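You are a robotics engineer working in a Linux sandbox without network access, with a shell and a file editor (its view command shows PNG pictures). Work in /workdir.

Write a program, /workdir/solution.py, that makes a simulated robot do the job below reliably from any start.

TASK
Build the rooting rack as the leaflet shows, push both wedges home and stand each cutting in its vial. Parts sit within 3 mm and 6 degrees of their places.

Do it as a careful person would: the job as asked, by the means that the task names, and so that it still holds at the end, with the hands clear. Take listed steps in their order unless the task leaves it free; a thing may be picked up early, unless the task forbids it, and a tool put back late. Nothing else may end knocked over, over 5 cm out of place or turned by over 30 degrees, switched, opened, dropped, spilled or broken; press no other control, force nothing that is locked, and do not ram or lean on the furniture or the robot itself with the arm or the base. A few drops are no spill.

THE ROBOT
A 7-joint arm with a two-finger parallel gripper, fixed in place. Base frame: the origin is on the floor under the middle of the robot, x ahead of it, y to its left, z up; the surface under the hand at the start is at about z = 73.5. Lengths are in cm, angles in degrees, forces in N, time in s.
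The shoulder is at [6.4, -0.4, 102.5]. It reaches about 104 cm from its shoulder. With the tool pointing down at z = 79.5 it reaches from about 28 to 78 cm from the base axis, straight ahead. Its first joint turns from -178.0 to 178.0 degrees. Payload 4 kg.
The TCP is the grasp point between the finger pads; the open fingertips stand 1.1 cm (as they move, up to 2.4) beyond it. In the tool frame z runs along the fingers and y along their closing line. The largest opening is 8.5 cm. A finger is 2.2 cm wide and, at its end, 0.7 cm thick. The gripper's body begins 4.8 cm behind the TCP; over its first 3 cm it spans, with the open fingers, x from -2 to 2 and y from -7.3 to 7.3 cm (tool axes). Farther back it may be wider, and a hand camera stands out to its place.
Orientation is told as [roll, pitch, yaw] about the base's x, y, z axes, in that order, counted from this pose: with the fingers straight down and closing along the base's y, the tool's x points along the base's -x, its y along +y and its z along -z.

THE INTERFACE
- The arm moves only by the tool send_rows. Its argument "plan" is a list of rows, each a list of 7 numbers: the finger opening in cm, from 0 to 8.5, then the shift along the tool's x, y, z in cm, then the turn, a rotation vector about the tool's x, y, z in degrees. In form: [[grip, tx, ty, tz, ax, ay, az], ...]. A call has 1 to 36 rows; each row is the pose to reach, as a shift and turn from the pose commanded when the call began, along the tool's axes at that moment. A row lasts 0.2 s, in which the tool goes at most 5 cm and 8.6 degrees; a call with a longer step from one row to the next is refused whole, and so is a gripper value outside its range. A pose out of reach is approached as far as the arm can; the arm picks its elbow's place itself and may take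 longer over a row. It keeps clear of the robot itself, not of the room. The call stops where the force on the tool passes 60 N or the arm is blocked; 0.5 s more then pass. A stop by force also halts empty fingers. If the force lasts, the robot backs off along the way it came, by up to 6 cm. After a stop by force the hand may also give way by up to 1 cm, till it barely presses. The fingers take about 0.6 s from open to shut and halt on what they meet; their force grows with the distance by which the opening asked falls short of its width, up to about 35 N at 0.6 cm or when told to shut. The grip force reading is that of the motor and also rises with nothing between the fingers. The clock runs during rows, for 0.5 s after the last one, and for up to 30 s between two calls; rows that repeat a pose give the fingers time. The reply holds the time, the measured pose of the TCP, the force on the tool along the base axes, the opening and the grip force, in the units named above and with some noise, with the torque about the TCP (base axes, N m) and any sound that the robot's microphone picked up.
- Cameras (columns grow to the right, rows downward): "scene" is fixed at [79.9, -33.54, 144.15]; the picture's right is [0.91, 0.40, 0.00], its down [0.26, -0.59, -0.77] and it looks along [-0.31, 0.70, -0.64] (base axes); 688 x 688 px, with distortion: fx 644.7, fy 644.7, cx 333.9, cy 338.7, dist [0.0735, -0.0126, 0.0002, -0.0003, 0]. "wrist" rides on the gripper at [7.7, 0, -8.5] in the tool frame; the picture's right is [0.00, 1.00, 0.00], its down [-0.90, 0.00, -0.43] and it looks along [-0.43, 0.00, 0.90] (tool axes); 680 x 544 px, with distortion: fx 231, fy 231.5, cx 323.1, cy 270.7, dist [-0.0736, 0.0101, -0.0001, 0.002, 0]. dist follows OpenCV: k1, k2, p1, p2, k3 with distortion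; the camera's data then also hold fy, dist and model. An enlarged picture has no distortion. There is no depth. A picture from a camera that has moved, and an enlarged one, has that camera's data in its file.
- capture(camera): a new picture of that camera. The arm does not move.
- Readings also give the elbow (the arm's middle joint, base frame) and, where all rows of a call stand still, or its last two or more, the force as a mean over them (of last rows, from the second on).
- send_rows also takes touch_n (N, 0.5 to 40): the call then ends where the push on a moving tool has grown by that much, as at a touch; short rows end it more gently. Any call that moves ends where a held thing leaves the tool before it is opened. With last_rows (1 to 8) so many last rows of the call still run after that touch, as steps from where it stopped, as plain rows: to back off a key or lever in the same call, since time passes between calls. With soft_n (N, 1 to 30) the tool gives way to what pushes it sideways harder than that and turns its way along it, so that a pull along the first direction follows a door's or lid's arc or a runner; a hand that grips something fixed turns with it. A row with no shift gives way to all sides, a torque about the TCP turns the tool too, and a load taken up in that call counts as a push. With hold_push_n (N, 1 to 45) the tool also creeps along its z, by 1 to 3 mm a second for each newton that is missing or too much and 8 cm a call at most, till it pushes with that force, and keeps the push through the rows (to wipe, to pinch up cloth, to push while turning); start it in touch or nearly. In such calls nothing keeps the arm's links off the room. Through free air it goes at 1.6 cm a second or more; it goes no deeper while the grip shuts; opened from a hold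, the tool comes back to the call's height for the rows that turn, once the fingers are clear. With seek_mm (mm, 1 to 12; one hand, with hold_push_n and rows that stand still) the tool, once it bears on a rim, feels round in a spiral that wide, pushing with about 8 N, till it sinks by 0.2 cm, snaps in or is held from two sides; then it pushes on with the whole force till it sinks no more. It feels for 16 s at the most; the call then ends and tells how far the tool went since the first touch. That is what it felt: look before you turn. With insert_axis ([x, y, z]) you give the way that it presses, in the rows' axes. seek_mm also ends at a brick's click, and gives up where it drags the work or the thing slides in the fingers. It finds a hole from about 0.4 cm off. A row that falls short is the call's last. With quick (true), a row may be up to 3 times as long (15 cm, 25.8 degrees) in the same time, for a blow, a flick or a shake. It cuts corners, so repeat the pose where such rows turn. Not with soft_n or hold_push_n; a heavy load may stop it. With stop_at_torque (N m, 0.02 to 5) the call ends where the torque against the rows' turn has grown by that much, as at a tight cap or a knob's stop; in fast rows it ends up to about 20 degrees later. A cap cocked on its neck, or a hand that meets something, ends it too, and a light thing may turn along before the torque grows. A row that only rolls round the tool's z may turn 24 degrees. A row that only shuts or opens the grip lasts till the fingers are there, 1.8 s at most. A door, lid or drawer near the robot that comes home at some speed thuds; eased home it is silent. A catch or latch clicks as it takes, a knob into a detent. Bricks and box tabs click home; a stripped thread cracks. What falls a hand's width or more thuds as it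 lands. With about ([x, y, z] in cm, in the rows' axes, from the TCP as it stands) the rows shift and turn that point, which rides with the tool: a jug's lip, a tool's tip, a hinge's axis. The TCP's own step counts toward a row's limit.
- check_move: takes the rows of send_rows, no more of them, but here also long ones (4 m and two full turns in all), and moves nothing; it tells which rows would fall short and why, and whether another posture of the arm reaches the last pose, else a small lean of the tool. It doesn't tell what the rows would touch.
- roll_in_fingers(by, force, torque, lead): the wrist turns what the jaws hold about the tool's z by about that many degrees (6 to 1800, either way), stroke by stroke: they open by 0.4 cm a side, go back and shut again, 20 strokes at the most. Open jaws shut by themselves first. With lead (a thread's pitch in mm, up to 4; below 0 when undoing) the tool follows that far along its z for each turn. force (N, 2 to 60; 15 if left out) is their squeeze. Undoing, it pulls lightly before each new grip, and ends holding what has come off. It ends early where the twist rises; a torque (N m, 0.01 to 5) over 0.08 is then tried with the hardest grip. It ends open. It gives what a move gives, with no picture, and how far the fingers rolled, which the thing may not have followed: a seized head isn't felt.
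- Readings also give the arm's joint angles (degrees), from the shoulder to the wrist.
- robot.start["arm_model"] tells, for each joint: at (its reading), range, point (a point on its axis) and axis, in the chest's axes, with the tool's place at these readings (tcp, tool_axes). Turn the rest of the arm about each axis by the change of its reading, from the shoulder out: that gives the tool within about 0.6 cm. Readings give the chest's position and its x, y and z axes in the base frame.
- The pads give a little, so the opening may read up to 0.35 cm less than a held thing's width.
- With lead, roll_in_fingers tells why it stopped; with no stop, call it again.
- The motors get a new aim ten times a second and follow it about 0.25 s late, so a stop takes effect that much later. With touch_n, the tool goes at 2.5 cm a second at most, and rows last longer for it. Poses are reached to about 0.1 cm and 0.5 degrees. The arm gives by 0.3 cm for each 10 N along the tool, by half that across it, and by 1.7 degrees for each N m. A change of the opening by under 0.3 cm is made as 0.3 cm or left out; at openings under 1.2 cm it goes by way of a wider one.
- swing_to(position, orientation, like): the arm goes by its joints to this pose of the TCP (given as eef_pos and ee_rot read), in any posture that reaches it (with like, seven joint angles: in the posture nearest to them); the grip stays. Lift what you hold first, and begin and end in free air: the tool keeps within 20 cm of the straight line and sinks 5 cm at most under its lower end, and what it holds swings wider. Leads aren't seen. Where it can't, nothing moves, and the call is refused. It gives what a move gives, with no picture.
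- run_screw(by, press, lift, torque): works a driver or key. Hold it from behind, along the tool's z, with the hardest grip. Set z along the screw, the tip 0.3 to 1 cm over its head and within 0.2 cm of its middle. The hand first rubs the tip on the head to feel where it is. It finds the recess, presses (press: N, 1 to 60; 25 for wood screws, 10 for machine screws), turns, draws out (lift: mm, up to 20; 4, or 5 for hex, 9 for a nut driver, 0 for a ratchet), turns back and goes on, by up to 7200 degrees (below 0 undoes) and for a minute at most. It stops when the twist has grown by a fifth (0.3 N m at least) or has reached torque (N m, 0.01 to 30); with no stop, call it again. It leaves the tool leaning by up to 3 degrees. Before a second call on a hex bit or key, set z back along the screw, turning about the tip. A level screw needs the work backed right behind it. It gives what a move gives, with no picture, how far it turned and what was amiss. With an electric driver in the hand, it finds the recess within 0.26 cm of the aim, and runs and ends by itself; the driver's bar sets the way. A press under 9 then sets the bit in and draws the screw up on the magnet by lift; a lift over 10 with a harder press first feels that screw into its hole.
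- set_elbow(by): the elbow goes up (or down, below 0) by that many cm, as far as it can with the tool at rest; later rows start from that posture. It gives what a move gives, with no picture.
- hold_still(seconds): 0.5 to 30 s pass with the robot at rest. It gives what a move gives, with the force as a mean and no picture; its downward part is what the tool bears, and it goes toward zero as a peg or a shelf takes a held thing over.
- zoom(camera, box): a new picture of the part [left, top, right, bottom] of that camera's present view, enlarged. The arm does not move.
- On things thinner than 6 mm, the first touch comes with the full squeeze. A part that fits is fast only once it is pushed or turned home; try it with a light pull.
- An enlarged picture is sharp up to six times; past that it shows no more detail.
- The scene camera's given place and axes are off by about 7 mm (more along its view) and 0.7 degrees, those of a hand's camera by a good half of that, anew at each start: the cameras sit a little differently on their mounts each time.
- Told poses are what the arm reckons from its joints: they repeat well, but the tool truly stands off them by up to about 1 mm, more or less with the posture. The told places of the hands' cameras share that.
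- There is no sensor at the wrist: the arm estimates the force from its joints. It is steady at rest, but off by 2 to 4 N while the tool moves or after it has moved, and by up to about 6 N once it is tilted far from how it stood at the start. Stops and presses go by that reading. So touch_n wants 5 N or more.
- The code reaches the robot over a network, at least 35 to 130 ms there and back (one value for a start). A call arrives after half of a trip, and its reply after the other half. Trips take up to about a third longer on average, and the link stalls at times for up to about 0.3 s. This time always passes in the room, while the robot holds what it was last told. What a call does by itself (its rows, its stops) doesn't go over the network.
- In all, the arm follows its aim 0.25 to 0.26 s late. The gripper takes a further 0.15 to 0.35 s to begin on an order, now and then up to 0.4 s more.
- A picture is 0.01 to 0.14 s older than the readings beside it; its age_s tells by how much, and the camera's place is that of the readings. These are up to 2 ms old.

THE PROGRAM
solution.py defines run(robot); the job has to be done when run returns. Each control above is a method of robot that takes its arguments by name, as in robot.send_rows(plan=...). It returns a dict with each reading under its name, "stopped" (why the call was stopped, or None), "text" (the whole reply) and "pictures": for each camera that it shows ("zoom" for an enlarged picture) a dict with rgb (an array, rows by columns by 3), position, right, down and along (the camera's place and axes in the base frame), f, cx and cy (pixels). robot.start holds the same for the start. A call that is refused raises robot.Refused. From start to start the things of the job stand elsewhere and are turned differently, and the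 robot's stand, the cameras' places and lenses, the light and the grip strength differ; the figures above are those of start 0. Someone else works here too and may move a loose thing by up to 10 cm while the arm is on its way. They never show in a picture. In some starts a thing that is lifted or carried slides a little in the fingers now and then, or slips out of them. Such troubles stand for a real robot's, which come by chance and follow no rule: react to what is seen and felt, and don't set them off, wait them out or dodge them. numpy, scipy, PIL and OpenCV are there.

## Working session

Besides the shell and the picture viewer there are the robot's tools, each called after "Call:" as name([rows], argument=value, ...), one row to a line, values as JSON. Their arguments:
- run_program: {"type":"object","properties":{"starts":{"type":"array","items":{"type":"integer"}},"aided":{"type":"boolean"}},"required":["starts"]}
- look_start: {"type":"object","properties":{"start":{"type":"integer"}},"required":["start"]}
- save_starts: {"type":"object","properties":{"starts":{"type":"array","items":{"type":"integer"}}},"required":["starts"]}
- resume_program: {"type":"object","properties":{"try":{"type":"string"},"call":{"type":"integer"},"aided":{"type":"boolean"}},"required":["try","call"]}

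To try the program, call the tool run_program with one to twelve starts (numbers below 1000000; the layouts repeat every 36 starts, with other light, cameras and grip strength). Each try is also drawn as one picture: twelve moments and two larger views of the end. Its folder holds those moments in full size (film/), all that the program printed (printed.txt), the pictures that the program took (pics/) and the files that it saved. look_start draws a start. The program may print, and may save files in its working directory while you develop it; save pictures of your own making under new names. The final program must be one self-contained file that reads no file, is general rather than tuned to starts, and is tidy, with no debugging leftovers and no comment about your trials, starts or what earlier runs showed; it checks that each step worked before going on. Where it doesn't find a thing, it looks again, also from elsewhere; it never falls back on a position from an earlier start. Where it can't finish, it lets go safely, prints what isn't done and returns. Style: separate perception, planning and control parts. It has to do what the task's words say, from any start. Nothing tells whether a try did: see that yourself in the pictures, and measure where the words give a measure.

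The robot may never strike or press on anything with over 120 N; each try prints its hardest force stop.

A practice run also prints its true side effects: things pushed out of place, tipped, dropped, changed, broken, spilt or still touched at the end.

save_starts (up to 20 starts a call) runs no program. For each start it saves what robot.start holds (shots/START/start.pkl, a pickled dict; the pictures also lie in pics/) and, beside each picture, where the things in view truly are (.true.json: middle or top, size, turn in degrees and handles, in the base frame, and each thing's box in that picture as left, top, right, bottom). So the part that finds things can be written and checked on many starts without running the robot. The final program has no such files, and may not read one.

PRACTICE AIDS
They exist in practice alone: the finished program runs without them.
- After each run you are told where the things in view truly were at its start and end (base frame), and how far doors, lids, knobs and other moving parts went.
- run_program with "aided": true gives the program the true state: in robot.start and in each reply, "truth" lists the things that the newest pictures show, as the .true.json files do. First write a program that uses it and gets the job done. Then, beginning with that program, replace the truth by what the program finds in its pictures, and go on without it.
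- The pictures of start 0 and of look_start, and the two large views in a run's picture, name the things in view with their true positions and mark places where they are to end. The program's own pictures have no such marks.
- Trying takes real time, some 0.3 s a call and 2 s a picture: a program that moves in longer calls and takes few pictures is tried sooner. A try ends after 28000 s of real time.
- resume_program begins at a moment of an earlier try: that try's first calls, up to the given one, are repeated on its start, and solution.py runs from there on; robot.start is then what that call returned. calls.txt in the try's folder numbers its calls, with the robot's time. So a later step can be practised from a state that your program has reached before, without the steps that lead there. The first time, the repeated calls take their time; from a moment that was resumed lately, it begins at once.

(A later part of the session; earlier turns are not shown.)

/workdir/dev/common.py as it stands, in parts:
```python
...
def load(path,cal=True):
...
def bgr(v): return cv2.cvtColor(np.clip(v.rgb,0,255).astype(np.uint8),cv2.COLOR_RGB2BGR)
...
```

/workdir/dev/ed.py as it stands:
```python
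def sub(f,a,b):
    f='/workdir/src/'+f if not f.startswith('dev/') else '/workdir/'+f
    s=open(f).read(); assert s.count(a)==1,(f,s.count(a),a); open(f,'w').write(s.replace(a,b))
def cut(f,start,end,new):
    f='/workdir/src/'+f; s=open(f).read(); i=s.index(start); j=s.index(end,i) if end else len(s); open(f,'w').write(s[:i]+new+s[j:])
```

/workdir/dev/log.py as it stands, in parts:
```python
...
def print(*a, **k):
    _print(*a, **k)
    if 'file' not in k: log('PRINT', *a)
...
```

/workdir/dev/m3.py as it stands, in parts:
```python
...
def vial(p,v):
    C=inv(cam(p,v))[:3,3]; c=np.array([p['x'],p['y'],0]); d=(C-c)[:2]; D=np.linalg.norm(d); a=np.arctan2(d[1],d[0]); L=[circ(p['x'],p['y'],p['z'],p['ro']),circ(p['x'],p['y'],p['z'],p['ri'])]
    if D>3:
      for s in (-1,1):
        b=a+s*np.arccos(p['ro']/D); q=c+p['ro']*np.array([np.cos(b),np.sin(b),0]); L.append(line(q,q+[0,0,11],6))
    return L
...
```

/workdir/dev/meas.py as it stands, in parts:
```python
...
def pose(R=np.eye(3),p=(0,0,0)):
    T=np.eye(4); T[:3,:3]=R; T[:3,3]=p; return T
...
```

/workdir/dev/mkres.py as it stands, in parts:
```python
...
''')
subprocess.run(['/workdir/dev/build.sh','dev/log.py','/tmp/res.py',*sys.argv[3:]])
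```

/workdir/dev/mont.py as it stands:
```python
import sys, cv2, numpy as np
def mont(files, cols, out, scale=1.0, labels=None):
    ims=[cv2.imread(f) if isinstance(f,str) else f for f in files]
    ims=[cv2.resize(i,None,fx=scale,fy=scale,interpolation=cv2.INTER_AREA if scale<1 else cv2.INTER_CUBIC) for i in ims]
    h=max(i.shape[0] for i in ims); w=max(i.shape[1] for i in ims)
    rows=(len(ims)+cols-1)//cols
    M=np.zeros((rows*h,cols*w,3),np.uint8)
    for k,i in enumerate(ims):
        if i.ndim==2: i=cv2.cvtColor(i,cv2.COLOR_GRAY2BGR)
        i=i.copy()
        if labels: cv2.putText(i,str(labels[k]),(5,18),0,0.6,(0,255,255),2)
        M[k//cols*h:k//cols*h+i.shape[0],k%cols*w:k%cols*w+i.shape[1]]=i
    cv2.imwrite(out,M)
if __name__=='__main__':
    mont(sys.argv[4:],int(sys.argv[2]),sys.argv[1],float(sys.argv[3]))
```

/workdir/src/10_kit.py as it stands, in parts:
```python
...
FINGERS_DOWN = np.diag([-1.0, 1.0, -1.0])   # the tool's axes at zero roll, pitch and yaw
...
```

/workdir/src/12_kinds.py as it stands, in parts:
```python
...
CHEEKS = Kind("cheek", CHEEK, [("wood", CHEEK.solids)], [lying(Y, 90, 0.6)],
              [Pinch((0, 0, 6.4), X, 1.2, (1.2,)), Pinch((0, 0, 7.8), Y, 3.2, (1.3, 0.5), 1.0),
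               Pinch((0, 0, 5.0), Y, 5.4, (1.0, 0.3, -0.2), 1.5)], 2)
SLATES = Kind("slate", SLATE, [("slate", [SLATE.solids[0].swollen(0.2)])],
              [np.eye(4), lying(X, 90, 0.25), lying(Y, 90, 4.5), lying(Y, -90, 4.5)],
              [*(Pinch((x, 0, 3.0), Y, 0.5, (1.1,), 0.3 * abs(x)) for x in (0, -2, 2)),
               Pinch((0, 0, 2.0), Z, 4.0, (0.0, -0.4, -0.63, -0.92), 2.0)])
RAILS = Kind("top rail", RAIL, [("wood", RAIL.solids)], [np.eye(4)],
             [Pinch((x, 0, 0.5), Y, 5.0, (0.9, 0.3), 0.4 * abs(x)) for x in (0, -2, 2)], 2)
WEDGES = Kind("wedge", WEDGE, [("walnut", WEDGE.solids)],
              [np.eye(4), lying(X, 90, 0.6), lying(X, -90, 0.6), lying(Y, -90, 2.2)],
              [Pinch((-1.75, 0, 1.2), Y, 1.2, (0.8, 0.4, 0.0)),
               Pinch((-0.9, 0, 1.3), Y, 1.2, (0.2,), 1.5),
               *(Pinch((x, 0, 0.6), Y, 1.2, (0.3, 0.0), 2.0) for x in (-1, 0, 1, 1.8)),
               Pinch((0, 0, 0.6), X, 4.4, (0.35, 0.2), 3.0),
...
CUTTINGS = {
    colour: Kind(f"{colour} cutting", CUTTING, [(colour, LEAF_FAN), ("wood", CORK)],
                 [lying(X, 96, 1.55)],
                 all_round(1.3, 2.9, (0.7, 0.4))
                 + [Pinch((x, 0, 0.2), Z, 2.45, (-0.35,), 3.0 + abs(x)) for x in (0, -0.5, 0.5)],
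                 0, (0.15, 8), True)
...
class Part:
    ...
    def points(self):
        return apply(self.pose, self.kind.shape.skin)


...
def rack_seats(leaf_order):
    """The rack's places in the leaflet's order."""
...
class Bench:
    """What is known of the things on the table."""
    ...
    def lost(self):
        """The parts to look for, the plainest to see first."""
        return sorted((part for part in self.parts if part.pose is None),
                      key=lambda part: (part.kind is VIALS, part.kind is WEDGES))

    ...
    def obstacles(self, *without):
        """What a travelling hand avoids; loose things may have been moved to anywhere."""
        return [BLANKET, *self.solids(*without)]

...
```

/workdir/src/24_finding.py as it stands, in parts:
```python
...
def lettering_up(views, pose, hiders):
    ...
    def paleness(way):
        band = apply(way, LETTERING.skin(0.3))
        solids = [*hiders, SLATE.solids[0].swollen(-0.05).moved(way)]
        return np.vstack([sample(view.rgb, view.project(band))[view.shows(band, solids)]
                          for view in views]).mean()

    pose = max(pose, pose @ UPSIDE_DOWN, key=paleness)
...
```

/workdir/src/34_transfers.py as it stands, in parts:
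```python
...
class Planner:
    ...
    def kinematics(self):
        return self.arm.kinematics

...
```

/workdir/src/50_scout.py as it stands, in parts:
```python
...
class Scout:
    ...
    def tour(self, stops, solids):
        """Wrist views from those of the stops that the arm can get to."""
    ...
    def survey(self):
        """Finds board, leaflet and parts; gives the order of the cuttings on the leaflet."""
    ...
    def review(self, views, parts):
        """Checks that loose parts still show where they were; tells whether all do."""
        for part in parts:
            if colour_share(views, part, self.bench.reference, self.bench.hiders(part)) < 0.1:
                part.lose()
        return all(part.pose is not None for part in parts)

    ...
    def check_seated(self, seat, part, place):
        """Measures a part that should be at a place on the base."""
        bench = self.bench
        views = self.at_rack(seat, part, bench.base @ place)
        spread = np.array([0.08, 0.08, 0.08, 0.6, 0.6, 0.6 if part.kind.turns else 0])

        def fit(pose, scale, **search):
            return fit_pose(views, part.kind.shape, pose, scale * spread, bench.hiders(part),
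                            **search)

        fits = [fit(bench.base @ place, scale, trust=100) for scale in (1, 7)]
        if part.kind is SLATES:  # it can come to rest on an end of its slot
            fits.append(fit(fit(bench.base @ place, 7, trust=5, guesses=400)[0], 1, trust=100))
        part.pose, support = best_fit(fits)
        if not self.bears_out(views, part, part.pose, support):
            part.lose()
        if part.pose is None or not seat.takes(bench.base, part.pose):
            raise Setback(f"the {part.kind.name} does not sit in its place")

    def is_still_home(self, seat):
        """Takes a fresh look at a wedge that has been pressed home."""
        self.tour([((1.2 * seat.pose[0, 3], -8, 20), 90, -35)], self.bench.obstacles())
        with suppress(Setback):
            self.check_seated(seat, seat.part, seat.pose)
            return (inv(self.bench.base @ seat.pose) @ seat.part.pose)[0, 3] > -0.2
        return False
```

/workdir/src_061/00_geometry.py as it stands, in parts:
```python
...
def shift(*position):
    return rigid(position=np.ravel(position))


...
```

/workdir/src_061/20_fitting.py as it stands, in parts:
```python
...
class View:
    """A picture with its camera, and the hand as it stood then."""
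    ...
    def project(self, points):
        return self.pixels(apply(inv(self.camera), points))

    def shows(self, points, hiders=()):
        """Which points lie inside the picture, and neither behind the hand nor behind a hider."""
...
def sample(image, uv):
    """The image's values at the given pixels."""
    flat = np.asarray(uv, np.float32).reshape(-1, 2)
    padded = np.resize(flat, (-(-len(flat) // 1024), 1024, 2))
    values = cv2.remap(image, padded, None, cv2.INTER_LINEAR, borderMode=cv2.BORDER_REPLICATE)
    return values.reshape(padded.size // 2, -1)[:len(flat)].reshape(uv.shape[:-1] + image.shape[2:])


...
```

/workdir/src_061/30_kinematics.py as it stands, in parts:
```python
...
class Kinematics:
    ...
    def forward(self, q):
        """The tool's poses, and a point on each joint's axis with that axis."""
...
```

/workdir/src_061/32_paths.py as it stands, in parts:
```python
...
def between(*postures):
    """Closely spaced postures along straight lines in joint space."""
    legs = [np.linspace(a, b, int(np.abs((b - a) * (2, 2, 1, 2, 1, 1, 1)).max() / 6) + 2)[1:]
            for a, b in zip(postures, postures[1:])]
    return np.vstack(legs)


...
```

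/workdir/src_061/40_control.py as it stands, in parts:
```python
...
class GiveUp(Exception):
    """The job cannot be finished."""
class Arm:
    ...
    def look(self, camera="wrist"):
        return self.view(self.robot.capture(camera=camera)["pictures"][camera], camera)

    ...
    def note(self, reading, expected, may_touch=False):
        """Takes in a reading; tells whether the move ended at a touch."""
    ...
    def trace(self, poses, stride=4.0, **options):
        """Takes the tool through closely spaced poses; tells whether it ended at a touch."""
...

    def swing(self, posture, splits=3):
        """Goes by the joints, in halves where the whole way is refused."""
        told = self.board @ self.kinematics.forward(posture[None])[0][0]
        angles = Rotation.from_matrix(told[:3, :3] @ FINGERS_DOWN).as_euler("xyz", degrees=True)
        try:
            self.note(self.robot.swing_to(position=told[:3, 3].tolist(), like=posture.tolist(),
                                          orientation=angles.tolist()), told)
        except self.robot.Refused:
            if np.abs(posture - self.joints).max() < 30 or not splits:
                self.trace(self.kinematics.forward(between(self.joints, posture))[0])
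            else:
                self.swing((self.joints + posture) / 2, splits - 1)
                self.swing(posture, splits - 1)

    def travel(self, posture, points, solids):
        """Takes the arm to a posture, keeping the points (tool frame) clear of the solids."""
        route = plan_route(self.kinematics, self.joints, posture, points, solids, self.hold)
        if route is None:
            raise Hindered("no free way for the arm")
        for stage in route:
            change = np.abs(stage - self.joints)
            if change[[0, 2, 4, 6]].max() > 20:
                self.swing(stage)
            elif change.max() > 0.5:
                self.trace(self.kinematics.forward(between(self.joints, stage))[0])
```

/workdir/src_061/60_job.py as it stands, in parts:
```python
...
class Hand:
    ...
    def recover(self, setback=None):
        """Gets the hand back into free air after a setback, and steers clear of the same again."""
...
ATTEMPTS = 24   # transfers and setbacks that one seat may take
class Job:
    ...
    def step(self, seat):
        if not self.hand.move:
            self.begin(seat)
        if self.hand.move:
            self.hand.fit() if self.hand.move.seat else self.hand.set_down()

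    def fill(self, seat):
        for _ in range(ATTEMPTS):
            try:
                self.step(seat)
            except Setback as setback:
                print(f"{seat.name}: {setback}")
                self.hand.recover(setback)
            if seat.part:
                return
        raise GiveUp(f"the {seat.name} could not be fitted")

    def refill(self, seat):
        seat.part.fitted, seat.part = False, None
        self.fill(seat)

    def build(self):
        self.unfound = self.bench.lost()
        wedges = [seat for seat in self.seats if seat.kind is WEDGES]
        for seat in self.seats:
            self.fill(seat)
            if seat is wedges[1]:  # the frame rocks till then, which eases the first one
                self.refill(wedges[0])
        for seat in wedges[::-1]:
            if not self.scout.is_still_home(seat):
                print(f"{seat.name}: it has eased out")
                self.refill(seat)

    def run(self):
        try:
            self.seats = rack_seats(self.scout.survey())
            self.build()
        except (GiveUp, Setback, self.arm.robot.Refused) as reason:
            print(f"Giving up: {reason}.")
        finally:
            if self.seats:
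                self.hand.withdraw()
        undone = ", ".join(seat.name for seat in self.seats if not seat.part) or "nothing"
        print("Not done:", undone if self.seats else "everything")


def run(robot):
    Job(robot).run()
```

```bash
cd /workdir; cat > /tmp/e.py <<'E'
import sys; sys.path.insert(0,'/workdir/dev')
from ed import *
s=open('/workdir/src/40_control.py').read()
a=s.index('    def swing(self'); b=s.index('    def travel(self')
s=s[:a]+'''    def swing(self, posture):
        """Goes by the joints, in short stages: on a long one the arm may take a way of its own."""
        count = int(np.abs(posture - self.joints)[:6].max() / 40) + 1
        for stage in np.linspace(self.joints, posture, count + 1)[1:]:
            told = self.board @ self.kinematics.forward(stage[None])[0][0]
            angles = Rotation.from_matrix(told[:3, :3] @ FINGERS_DOWN).as_euler("xyz", degrees=True)
            try:
                self.note(self.robot.swing_to(position=told[:3, 3].tolist(), like=stage.tolist(),
                                              orientation=angles.tolist()), told)
            except self.robot.Refused:
                self.trace(self.kinematics.forward(between(self.joints, stage))[0])

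'''+s[b:]
open('/workdir/src/40_control.py','w').write(s)

sub('50_scout.py','''            fits.append(fit(fit(bench.base @ place, 7, trust=5, guesses=400)[0], 1, trust=100))
''','''            fits.append(fit(fit(bench.base @ place, 7, trust=5, guesses=400)[0], 1, trust=100))
        if part.kind is WEDGES:  # it can slide a long way back
            fits += [fit(bench.base @ seat.pose @ shift(-back * X), 5, trust=20)
                     for back in (0.8, 1.6, 2.4)]
''')
sub('50_scout.py','''            return (inv(self.bench.base @ seat.pose) @ seat.part.pose)[0, 3] > -0.2
        return False
''','''            return (inv(self.bench.base @ seat.pose) @ seat.part.pose)[0, 3] > -0.15
        return False

    def still_stands(self, part):
        """Takes a fresh look at a cutting that has been put into its vial."""
        return self.review([self.arm.look(), self.arm.look("scene")], [part])
''')
E
python3 /tmp/e.py; cat dev/ed.py; grep -n "class Solid" -A45 src/00_geometry.py | head -120
```

```text
def sub(f,a,b):
    f='/workdir/src/'+f if not f.startswith('dev/') else '/workdir/'+f
    s=open(f).read(); assert s.count(a)==1,(f,s.count(a),a); open(f,'w').write(s.replace(a,b))
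def cut(f,start,end,new):
    f='/workdir/src/'+f; s=open(f).read(); i=s.index(start); j=s.index(end,i) if end else len(s); open(f,'w').write(s[:i]+new+s[j:])
88:class Solid:
89-    """A box, or a cylinder about its own z axis."""
90-
91-    def __init__(self, pose, half, is_round=False):
92-        self.pose, self.half, self.is_round = pose, np.asarray(half, float), is_round
93-
94-    def moved(self, pose):
95-        return Solid(pose @ self.pose, self.half, self.is_round)
96-
97-    def swollen(self, by):
98-        return Solid(self.pose, self.half + by, self.is_round)
99-
100-    @cached_property
101-    def inverse(self):
102-        return inv(self.pose)
103-
104-    def distance(self, points):
105-        """Signed distance of points from the surface."""
106-        q = np.abs(apply(self.inverse, points))
107-        if self.is_round:
108-            out = np.stack([np.hypot(q[..., 0], q[..., 1]), q[..., 2]], -1) - self.half[1:]
109-        else:
110-            out = q - self.half
111-        return norm(np.maximum(out, 0), axis=-1) + np.minimum(out.max(-1), 0)
112-
113-    def hides(self, eye, points):
114-        """Which of the points (one to a row) lie behind this solid as seen from the eye."""
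115-        rays, to_centre = points - eye, self.pose[:3, 3] - eye
116-        hidden = (np.maximum(rays @ to_centre, 0) ** 2 >= np.einsum("ij,ij->i", rays, rays)
117-                  * (to_centre @ to_centre - self.half @ self.half))
118-        origin, half = apply(self.inverse, eye), self.half - 0.03
119-        ray = rays[hidden] @ self.inverse[:3, :3].T + 1e-9
120-        a, b = (-half - origin) / ray, (half - origin) / ray
121-        enter, leave = np.minimum(a, b).max(1), np.maximum(a, b).min(1)
122-        if self.is_round:
123-            square = (ray[:, :2] ** 2).sum(1)
124-            nearest = -(ray[:, :2] @ origin[:2]) / square
125-            room = nearest ** 2 - (origin[:2] @ origin[:2] - half[0] ** 2) / square
126-            chord = np.where(room > 0, np.sqrt(np.abs(room)), -1)
127-            enter, leave = np.maximum(enter, nearest - chord), np.minimum(leave, nearest + chord)
128-        hidden[hidden] = (enter < leave) & (enter < 1) & (leave > 0)
129-        return hidden
130-
131-    def skin(self, spacing):
132-        """Points spread over the surface."""
133-        ticks = [np.linspace(-h, h, int(np.ceil(2 * h / spacing)) + 1) for h in self.half]
```

```bash
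cd /workdir; cat > /tmp/e.py <<'E'
import sys; sys.path.insert(0,'/workdir/dev')
from ed import *
cut('50_scout.py','    def is_still_home(self',None,'''    def is_still_in(self, seat):
        """Takes a fresh look at a part that a jolt could have shaken out of its seat."""
        if seat.kind is not WEDGES:
            return self.review([self.arm.look(), self.arm.look("scene")], [seat.part])
        self.tour([((1.2 * seat.pose[0, 3], -8, 20), 90, -35)], self.bench.obstacles())
        with suppress(Setback):
            self.check_seated(seat, seat.part, seat.pose)
            return (inv(self.bench.base @ seat.pose) @ seat.part.pose)[0, 3] > -0.12
        return False


''')
cut('60_job.py','    def fill(self, seat):','    def run(self):','''    def fill(self, seat):
        for _ in range(ATTEMPTS):
            if seat.part:
                return
            try:
                self.step(seat)
            except Setback as setback:
                print(f"{seat.name}: {setback}")
                self.hand.recover(setback)
        if not seat.part:
            raise GiveUp(f"the {seat.name} could not be fitted")

    def complete(self, seats):
        """Fills the seats in their order, and again any that a part has left meanwhile."""
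        for _ in range(5):
            for seat in seats:
                self.fill(seat)
            for seat in seats:
                if seat.kind in (WEDGES, *CUTTINGS.values()) and not self.scout.is_still_in(seat):
                    print(f"{seat.name}: it has worked loose")
                    seat.part.fitted, seat.part = False, None
            if all(seat.part for seat in seats):
                return
        raise GiveUp("the parts will not stay in")

    def build(self):
        self.seats, self.unfound = rack_seats(self.scout.survey()), self.bench.lost()
        self.complete([seat for seat in self.seats if seat.kind in (CHEEKS, SLATES, RAILS, WEDGES)])
        self.complete(self.seats)

''')
sub('60_job.py','''            self.seats = rack_seats(self.scout.survey())
            self.build()''','''            self.build()''')
sub('24_finding.py','''        return np.vstack([sample(view.rgb, view.project(band))[view.shows(band, solids)]
                          for view in views]).mean()
''','''        greys = np.vstack([sample(view.rgb, view.project(band))[view.shows(band, solids)]
                           for view in views])
        return greys.mean() if len(greys) else np.nan
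''')
E
python3 /tmp/e.py; dev/build.sh; for r in 1620 1849 1694 1731 1772; do echo == $r; grep "TRUTH\| found\|PRINT" runs/062_start$r/log.txt | cut -c1-200 | awk '/DROP/{n=0} {if(n++<9)print}'| head -42; done
```

```text
== 1620
#25  found purple cutting (array([28.13,  3.72,  1.53]), array([ 0.69, -0.72, -0.05])) 0.68
#25  found green cutting (array([-3.03, -8.44,  1.6 ]), array([ 0.84, -0.52, -0.14])) 0.65
#25  found red cutting (array([ 37.13, -23.28,   1.69]), array([ 0.34,  0.93, -0.17])) 0.63
#25  found yellow cutting (array([39.75, -8.2 ,  1.62]), array([-0.29, -0.95, -0.14])) 0.67
#25  found wedge (array([-25.35, -12.08,   1.6 ]), array([-0.44, -0.07, -0.89])) 0.62
#25  found wedge (array([-17.52,  -8.63,   0.  ]), array([0., 0., 1.])) 0.71
#25  found vial (array([-29.65, -19.2 ,   0.  ]), array([0., 0., 1.])) 0.48
#25  found vial (array([-39.49,  21.61,   0.5 ]), array([-0.01, -1.  ,  0.  ])) 0.46
#25  found vial (array([-40.51,  -3.68,   0.  ]), array([0., 0., 1.])) 0.46
#37 PRINT DROP cheek [-17.33   0.57  21.38]
#39 PRINT left cheek: it slipped out of the fingers
#61 TRUTH [('side cheek', array([-24.68,   3.88,   1.97]), 107, 90)]
#61  found cheek (array([-48.78, -23.07,  -0.3 ]), array([-0.05,  1.  ,  0.  ])) 0.29
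#118 TRUTH [('side cheek', array([-24.68,   3.88,   1.97]), 109, 90)]
#118  found cheek (array([44.96,  3.73,  0.6 ]), array([ 1.  , -0.01,  0.  ])) 0.28
#118 PRINT right cheek: no cheek is to be had
#138 TRUTH [('side cheek', array([-24.68,   3.88,   1.97]), 109, 90)]
#138  found cheek (array([ 47.68, -22.66,  -0.3 ]), array([0.02, 1.  , 0.  ])) 0.3
== 1849
#25  found purple cutting (array([ 11.1 , -10.63,   1.48]), array([-0.93,  0.36, -0.06])) 0.7
#25  found green cutting (array([26.69,  4.26,  1.5 ]), array([ 0.3 , -0.95, -0.02])) 0.65
#25  found red cutting (array([ 20.36, -10.89,   1.58]), array([-0.96,  0.24, -0.11])) 0.69
#25  found yellow cutting (array([34.84, -2.51,  1.62]), array([-0.94, -0.31, -0.16])) 0.7
#25  found wedge (array([19.7 ,  7.92,  0.  ]), array([0., 0., 1.])) 0.78
#25  found wedge (array([-2.95, -9.42,  0.  ]), array([0., 0., 1.])) 0.66
#25  found vial (array([-27.6 ,  -3.24,   0.  ]), array([0., 0., 1.])) 0.39
#25  found vial (array([-11.49,  -9.25,   0.  ]), array([0., 0., 1.])) 0.37
#25  found vial (array([-41.9 ,  -5.46,   0.  ]), array([0., 0., 1.])) 0.36
#37 PRINT DROP cheek [-19.56   1.07  21.19]
#39 PRINT left cheek: it slipped out of the fingers
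#61 TRUTH [('side cheek', array([-20.86,  10.65,   2.37]), 16, 106)]
#61  found cheek (array([-13.21,  12.73,  -0.3 ]), array([-0.99, -0.17,  0.  ])) 0.25
#118 TRUTH [('side cheek', array([-20.86,  10.65,   2.37]), 16, 106)]
#118  found cheek (array([-13.33,  12.81,  -0.3 ]), array([-0.97, -0.26,  0.  ])) 0.27
#118 PRINT right cheek: no cheek is to be had
#138 TRUTH [('side cheek', array([-20.86,  10.65,   2.37]), 16, 106)]
#138  found cheek (array([-48.23, -25.49,  -0.3 ]), array([0.08, 1.  , 0.  ])) 0.26
== 1694
#25  found purple cutting (array([27.08, 11.11,  0.54]), array([-0.27, -0.96,  0.04])) 0.53
#25  found green cutting (array([40.56, -8.87,  1.67]), array([ 0.78, -0.59, -0.19])) 0.64
#25  found red cutting (array([ 38.68, -14.6 ,   1.58]), array([ 0.59, -0.79, -0.14])) 0.64
#25  found yellow cutting (array([ 34.87, -20.77,   1.8 ]), array([-0.21, -0.89, -0.4 ])) 0.54
#25  found wedge (array([-35.48,  -8.24,   0.  ]), array([0., 0., 1.])) 0.68
#25  found wedge (array([11.89,  7.89,  0.  ]), array([0., 0., 1.])) 0.72
#25  found vial (array([-31.85,  -2.53,   0.  ]), array([0., 0., 1.])) 0.4
#25  found vial (array([-38.05, -14.27,   0.  ]), array([0., 0., 1.])) 0.4
#25  found vial (array([-19.37, -10.35,   0.  ]), array([0., 0., 1.])) 0.39
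#129 PRINT DROP slate [-35.66   2.41  10.55]
#131 PRINT slate: it slipped out of the fingers
#153 TRUTH [('slate sign', array([-33.4 ,   2.85,   2.44]), 0, 11)]
#153  found slate (array([-34.23,   2.45,   0.  ]), array([0., 0., 1.])) 0.36
#153 PRINT slate: no slate is to be had
#173 TRUTH [('slate sign', array([-33.4 ,   2.85,   2.44]), 0, 11)]
#173  found slate (array([-33.59,   2.32,   0.  ]), array([0., 0., 1.])) 0.41
#177 PRINT slate: the slate is not where it was
#197 TRUTH [('slate sign', array([-33.4 ,   2.85,   2.44]), 0, 11)]
#316 PRINT DROP top rail [ 0.08 -4.78 15.58]
#318 PRINT top rail: it slipped out of the fingers
#340 TRUTH [('top rail', array([ 0.33, -8.69,  0.54]), 4, 180)]
#340  found top rail (array([ 0.25, -8.7 ,  0.  ]), array([0., 0., 1.])) 0.78
#340 PRINT top rail: no top rail is to be had
#360 TRUTH [('top rail', array([ 0.33, -8.69,  0.54]), 4, 180)]
#360  found top rail (array([ 0.24, -8.71,  0.  ]), array([0., 0., 1.])) 0.8
#360 PRINT top rail: no top rail is to be had
#380 TRUTH [('top rail', array([ 0.33, -8.69,  0.54]), 4, 180)]
== 1731
#25  found purple cutting (array([ 27.12, -21.46,   1.54]), array([-0.99,  0.12, -0.06])) 0.63
#25  found green cutting (array([30.77, -2.57,  1.62]), array([ 0.75,  0.65, -0.13])) 0.65
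#25  found red cutting (array([ 7.87, -8.4 ,  1.59]), array([ 0.97, -0.2 , -0.13])) 0.66
#25  found yellow cutting (array([ 35.92, -19.49,   1.63]), array([ 0.99, -0.01, -0.15])) 0.64
#25  found wedge (array([ 41.89, -11.36,   0.  ]), array([0., 0., 1.])) 0.68
#25  found wedge (array([-37.88, -20.6 ,   0.  ]), array([0., 0., 1.])) 0.66
#25  found vial (array([-34.19,  -1.44,   0.  ]), array([0., 0., 1.])) 0.42
#25  found vial (array([-14.48, -10.65,   0.  ]), array([0., 0., 1.])) 0.4
#25  found vial (array([-9.28,  7.77,  0.  ]), array([0., 0., 1.])) 0.37
#107 PRINT DROP slate [-8.89  0.85 19.01]
#109 PRINT slate: it slipped out of the fingers
#131 TRUTH [('slate sign', array([-4.05, -2.  ,  2.28]), -175, 90)]
#131  found slate (array([-4.78, -4.2 ,  0.  ]), array([0., 0., 1.])) 0.27
#131 PRINT slate: no slate is to be had
#151 TRUTH [('slate sign', array([-4.05, -2.  ,  2.28]), -175, 90)]
#151  found slate (array([-4.61, -4.51,  0.  ]), array([0., 0., 1.])) 0.3
#151 PRINT slate: no slate is to be had
#171 TRUTH [('slate sign', array([-4.05, -2.  ,  2.28]), -175, 90)]
#184 PRINT DROP vial [-34.    -1.47  19.4 ]
#186 PRINT slate: it slipped out of the fingers
#208 TRUTH [('slate sign', array([-4.05, -2.  ,  2.28]), -175, 90)]
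#208 TRUTH [('rooting vial', array([-34.17,  -1.46,   5.58]), -5, 0)]
#208  found slate (array([-2.85, -4.18, -0.  ]), array([0., 0., 1.])) 0.29
#208  found vial (array([-34.32,  -1.49,   0.  ]), array([0., 0., 1.])) 0.41
#208 PRINT slate: no slate is to be had
#232 TRUTH [('slate sign', array([-4.05, -2.  ,  2.28]), -175, 90)]
#232  found slate (array([-14.65, -24.8 ,  -0.9 ]), array([0., 0., 1.])) 0.27
== 1772
#25  found purple cutting (array([25.02,  8.75,  1.58]), array([-0.99,  0.01, -0.15])) 0.58
#25  found green cutting (array([21.23, -3.63,  1.43]), array([-0.92,  0.33,  0.2 ])) 0.53
#25  found red cutting (array([33.41,  3.6 ,  1.59]), array([-0.93, -0.35, -0.14])) 0.66
#25  found yellow cutting (array([39.17, -6.04,  1.65]), array([ 0.27,  0.96, -0.11])) 0.61
#25  found wedge (array([8.49, 6.85, 0.  ]), array([0., 0., 1.])) 0.74
#25  found wedge (array([-40.7,  -1.9,   0. ]), array([0., 0., 1.])) 0.68
#25  found vial (array([-26.29,  -9.54,   0.  ]), array([0., 0., 1.])) 0.44
#25  found vial (array([  1.59, -11.69,   0.  ]), array([0., 0., 1.])) 0.43
#25  found vial (array([-37.51,  -9.54,   0.  ]), array([0., 0., 1.])) 0.43
#161 PRINT DROP slate [-35.53   2.49   8.65]
#163 PRINT slate: it slipped out of the fingers
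#185 TRUTH [('slate sign', array([-33.53,   2.5 ,   2.47]), 0, 0)]
#185  found slate (array([-33.46,   2.64,   0.  ]), array([0., 0., 1.])) 0.47
#362 PRINT DROP wedge [ 40.66 -19.02   4.94]
#364 PRINT right wedge: it slipped out of the fingers
#386 TRUTH [('locking wedge', array([ 39.53, -17.44,   1.07]), 116, 0)]
#386  found wedge (array([ 39.57, -17.46,   0.  ]), array([0., 0., 1.])) 0.69
#521 PRINT DROP vial [16.6  -4.53 24.54]
#523 PRINT vial 3: it slipped out of the fingers
#545 TRUTH [('rooting vial', array([20.36, -6.21,  5.97]), 45, 51)]
#545  found vial (array([26.69, -5.88,  1.4 ]), array([-0.99,  0.14,  0.  ])) 0.24
#601 TRUTH [('rooting vial', array([20.43, -6.29,  5.97]), 45, 51)]
#601  found vial (array([26.86, -5.47,  1.4 ]), array([-1.  ,  0.08,  0.  ])) 0.26
#601 PRINT vial 4: no vial is to be had
#621 TRUTH [('rooting vial', array([20.43, -6.29,  5.97]), 45, 51)]
#621  found vial (array([27.39, -5.05,  1.4 ]), array([-1.  ,  0.03,  0.  ])) 0.23
```

```bash
cd /workdir; cat dev/t_fl.py | head -40; ls runs/062_start{1620,1849,1731,1772}/search*.pkl | tr '\n' ' '; grep -n "class Shape" -A40 src/00_geometry.py; sed -n 1,87p src/00_geometry.py
```

```text
from t_lf import *
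from t_plan import scene
import solution as S
SC={}
_f=Finder.find
def f(self,kind,*a):
    p,s=_f(self,kind,*a); SC.setdefault(kind,[]).append(s); return p,s
Finder.find=f
for run in sys.argv[1:]:
    try: V,L=leaflet_views(run)
    except Exception as e: print(run,'skip'); continue
    s=int(run.split('start')[1])%36; _,T=scene(s); t0=time.time(); SC.clear()
    b=Bench(); b.reference=board_colour(V); b.leaflet=L; Scout(None,b).find_lost(V); out=[]
    for p in b.parts[4:]:
        sc=SC[p.kind].pop(0)
        if p.pose is None: out.append(f'{p.kind.name[:3]}:NONE({sc:.2f})'); continue
        d=min(norm(p.points.mean(0)-q.points.mean(0)) for q in T.known(p.kind)) if T.known(p.kind) else 9
        if p.kind is WEDGES and abs(p.pose[2,2]-1)>0.01: out.append(f'wz{p.pose[2,2]:.1f}')
        if d>0.7 or sc<(0.33 if p.kind is VIALS else 0.55): out.append(f'{p.kind.name[:3]}:{sc:.2f}/{d:.1f}@{p.pose[0,3]:.0f},{p.pose[1,3]:.0f}')
    print(run,*out,round(time.time()-t0),flush=True)
runs/062_start1620/search118.pkl runs/062_start1620/search138.pkl runs/062_start1620/search158.pkl runs/062_start1620/search178.pkl runs/062_start1620/search198.pkl runs/062_start1620/search218.pkl runs/062_start1620/search238.pkl runs/062_start1620/search258.pkl runs/062_start1620/search278.pkl runs/062_start1620/search298.pkl runs/062_start1620/search318.pkl runs/062_start1620/search338.pkl runs/062_start1620/search358.pkl runs/062_start1620/search378.pkl runs/062_start1620/search398.pkl runs/062_start1620/search418.pkl runs/062_start1620/search438.pkl runs/062_start1620/search458.pkl runs/062_start1620/search478.pkl runs/062_start1620/search498.pkl runs/062_start1620/search518.pkl runs/062_start1620/search538.pkl runs/062_start1620/search558.pkl runs/062_start1620/search578.pkl runs/062_start1620/search61.pkl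 runs/062_start1731/search131.pkl runs/062_start1731/search151.pkl runs/062_start1731/search171.pkl runs/062_start1731/search208.pkl runs/062_start1731/search232.pkl runs/062_start1731/search256.pkl runs/062_start1731/search280.pkl runs/062_start1731/search304.pkl runs/062_start1731/search347.pkl runs/062_start1731/search367.pkl runs/062_start1731/search387.pkl runs/062_start1731/search407.pkl runs/062_start1731/search427.pkl runs/062_start1731/search447.pkl runs/062_start1731/search467.pkl runs/062_start1731/search487.pkl runs/062_start1731/search542.pkl runs/062_start1731/search566.pkl runs/062_start1772/search1001.pkl runs/062_start1772/search1021.pkl runs/062_start1772/search1041.pkl runs/062_start1772/search1061.pkl runs/062_start1772/search185.pkl runs/062_start1772/search386.pkl runs/062_start1772/search545.pkl runs/062_start1772/search601.pkl runs/062_start1772/search621.pkl runs/062_start1772/search641.pkl runs/062_start1772/search661.pkl runs/062_start1772/search681.pkl runs/062_start1772/search701.pkl runs/062_start1772/search721.pkl runs/062_start1772/search741.pkl runs/062_start1772/search761.pkl runs/062_start1772/search781.pkl runs/062_start1772/search801.pkl runs/062_start1772/search821.pkl runs/062_start1772/search841.pkl runs/062_start1772/search861.pkl runs/062_start1772/search881.pkl runs/062_start1772/search90.pkl runs/062_start1772/search901.pkl runs/062_start1772/search921.pkl runs/062_start1772/search941.pkl runs/062_start1772/search961.pkl runs/062_start1772/search981.pkl runs/062_start1849/search118.pkl runs/062_start1849/search138.pkl runs/062_start1849/search158.pkl runs/062_start1849/search178.pkl runs/062_start1849/search198.pkl runs/062_start1849/search218.pkl runs/062_start1849/search238.pkl runs/062_start1849/search258.pkl runs/062_start1849/search278.pkl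 runs/062_start1849/search298.pkl runs/062_start1849/search318.pkl runs/062_start1849/search338.pkl runs/062_start1849/search358.pkl runs/062_start1849/search378.pkl runs/062_start1849/search398.pkl runs/062_start1849/search418.pkl runs/062_start1849/search438.pkl runs/062_start1849/search458.pkl runs/062_start1849/search478.pkl runs/062_start1849/search498.pkl runs/062_start1849/search518.pkl runs/062_start1849/search538.pkl runs/062_start1849/search558.pkl runs/062_start1849/search578.pkl runs/062_start1849/search61.pkl 207:class Shape:
208-    """A rigid thing in its own frame."""
209-    edges: np.ndarray                            # pieces of its sharp edges
210-    solids: list                                 # the room that it takes up
211-    rods: list = field(default_factory=list)     # (radius, from z, to z) of its round sides
212-    opaque: list = None                          # the solids that hide things; all, if not given
213-
214-    def __post_init__(self):
215-        self.opaque = self.solids if self.opaque is None else self.opaque
216-        self.skin = np.vstack([solid.skin(0.7) for solid in self.solids])
217-
218-    def pieces(self, eye):
219-        """The edges and, as seen from the eye, the contours of the round sides."""
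220-        pieces, away = [self.edges], norm(eye[:2])
221-        for radius, low, high in self.rods:
222-            if away > 1.2 * radius:
223-                for side in span(np.degrees(np.arccos(radius / away))):
224-                    foot = radius * heading(bearing(eye) + side)
225-                    pieces.append(line(foot + low * Z, foot + high * Z, 0.7))
226-        return np.vstack(pieces)
227-
228-
"""Builds the rooting rack: cheeks, slate, top rail, wedges, vials and cuttings, in that order.

Lengths are in cm and angles in degrees. Poses are 4 x 4 matrices in the board frame: its origin
lies on the work board under the middle of the rack, x runs along the rack to the right, y away
from the robot and z up.
"""
import itertools
from contextlib import suppress
from dataclasses import dataclass, field, replace
from functools import cached_property, lru_cache

import cv2
import numpy as np
from numpy.linalg import inv, norm
from scipy import ndimage
from scipy.signal import find_peaks
from scipy.sparse.csgraph import dijkstra
from scipy.spatial.transform import Rotation

# ==================================================================================================
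# Geometry
# ==================================================================================================

X, Y, Z = np.eye(3)


def unit(v):
    v = np.asarray(v, float)
    return v / (norm(v, axis=-1, keepdims=True) + 1e-12)


def rigid(rotation=np.eye(3), position=(0, 0, 0)):
    pose = np.eye(4)
    pose[:3, :3], pose[:3, 3] = rotation, position
    return pose


def shift(*position):
    return rigid(position=np.ravel(position))


def turn(axis, angle):
    return rigid(Rotation.from_rotvec(unit(axis) * angle, degrees=True).as_matrix())


def twist(step):
    """The pose for a shift and a rotation vector, six numbers in all."""
    return rigid(Rotation.from_rotvec(step[3:], degrees=True).as_matrix(), step[:3])


def untwist(pose):
    return np.r_[pose[:3, 3], Rotation.from_matrix(pose[:3, :3]).as_rotvec(degrees=True)]


def frame(position, z, x):
    """The pose with the given z axis whose x axis comes nearest to the given one."""
    z = unit(z)
    x = unit(x - z * np.dot(z, x))
    return rigid(np.c_[x, np.cross(z, x), z], position)


def apply(pose, points):
    return np.asarray(points, float) @ pose[:3, :3].T + pose[:3, 3]


def heading(angle):
    return np.array([np.cos(np.radians(angle)), np.sin(np.radians(angle)), 0.0])


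def bearing(v):
    return np.degrees(np.arctan2(v[1], v[0]))


def wrapped(angle):
    return (angle + 180) % 360 - 180


def angle_between(a, b):
    return np.degrees(np.arccos(np.clip(np.dot(unit(a), unit(b)), -1, 1)))


def gap(a, b):
    """The distance and the angle between two poses."""
    step = untwist(inv(a) @ b)
    return norm(step[:3]), norm(step[3:])
```

```bash
cd /workdir; cat > dev/srch.py <<'E'
from common import *
def load_search(run, call):
    d=pickle.load(open(f'runs/{run}/search{call}.pkl','rb'))
    files=sorted((f for f in os.listdir(f'runs/{run}/pics') if f.endswith('.png') and not f.startswith('000')),key=lambda f:int(f.split('_')[0]))
    names=dict(zip(pickle.load(open(f'runs/{run}/piccalls.pkl','rb')),files)); V=[]
    for e in d['views']:
        v=View.__new__(View); v.__dict__.update(e); v.rgb=np.float32(cv2.imread(f'runs/{run}/pics/'+names[e['call']])[...,::-1]); V.append(v)
    b=Bench(); b.base,b.leaflet,b.reference=d['base'],d['leaflet'],d['reference']
    for p,(pose,fitted,hints) in zip(b.parts,d['parts']): p.pose,p.fitted,p.hints=pose,fitted,hints
    def truth(part):
        key=part.kind.name.split()[-1]; known=[o.points.mean(0) for o in b.parts if o.pose is not None]
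        return [t for t in d['truth'] if key in t[0] and min(norm(known-t[1],axis=1))>1.2]
    return V,b,truth
def crop(v,p,r,size=240):
    uv=v.project(p+np.array(list(itertools.product((-r,r),repeat=3)))*0.6); c=v.project(p); h=np.abs(uv-c).max(); k=size/(2*h)
    return cv2.warpAffine(bgr(v),np.array([[k,0,size/2-k*c[0]],[0,k,size/2-k*c[1]]]),(size,size),flags=cv2.INTER_CUBIC)
E
cat > dev/t_x.py <<'E'
from srch import *
rows=[]
for run,call in (('062_start1620',118),('062_start1849',118),('062_start1731',131),('062_start1772',601),('062_start1694',153)):
    V,b,truth=load_search(run,call); p=truth(b.lost()[0])[0][1]
    W=sorted((v for v in V if v.shows(p[None])[0]),key=lambda v:norm(v.eye-p))
    ims=[crop(v,p,8) for v in W[:6]]; print(run,len(V),len(W))
    rows.append(np.hstack(ims+[ims[0]*0]*(6-len(ims))))
cv2.imwrite('view/a.png',np.vstack(rows))
E
dev/py dev/t_x.py
```

```text
062_start1620 11 6
062_start1849 11 7
062_start1731 9 7
062_start1772 11 7
062_start1694 9 5
```

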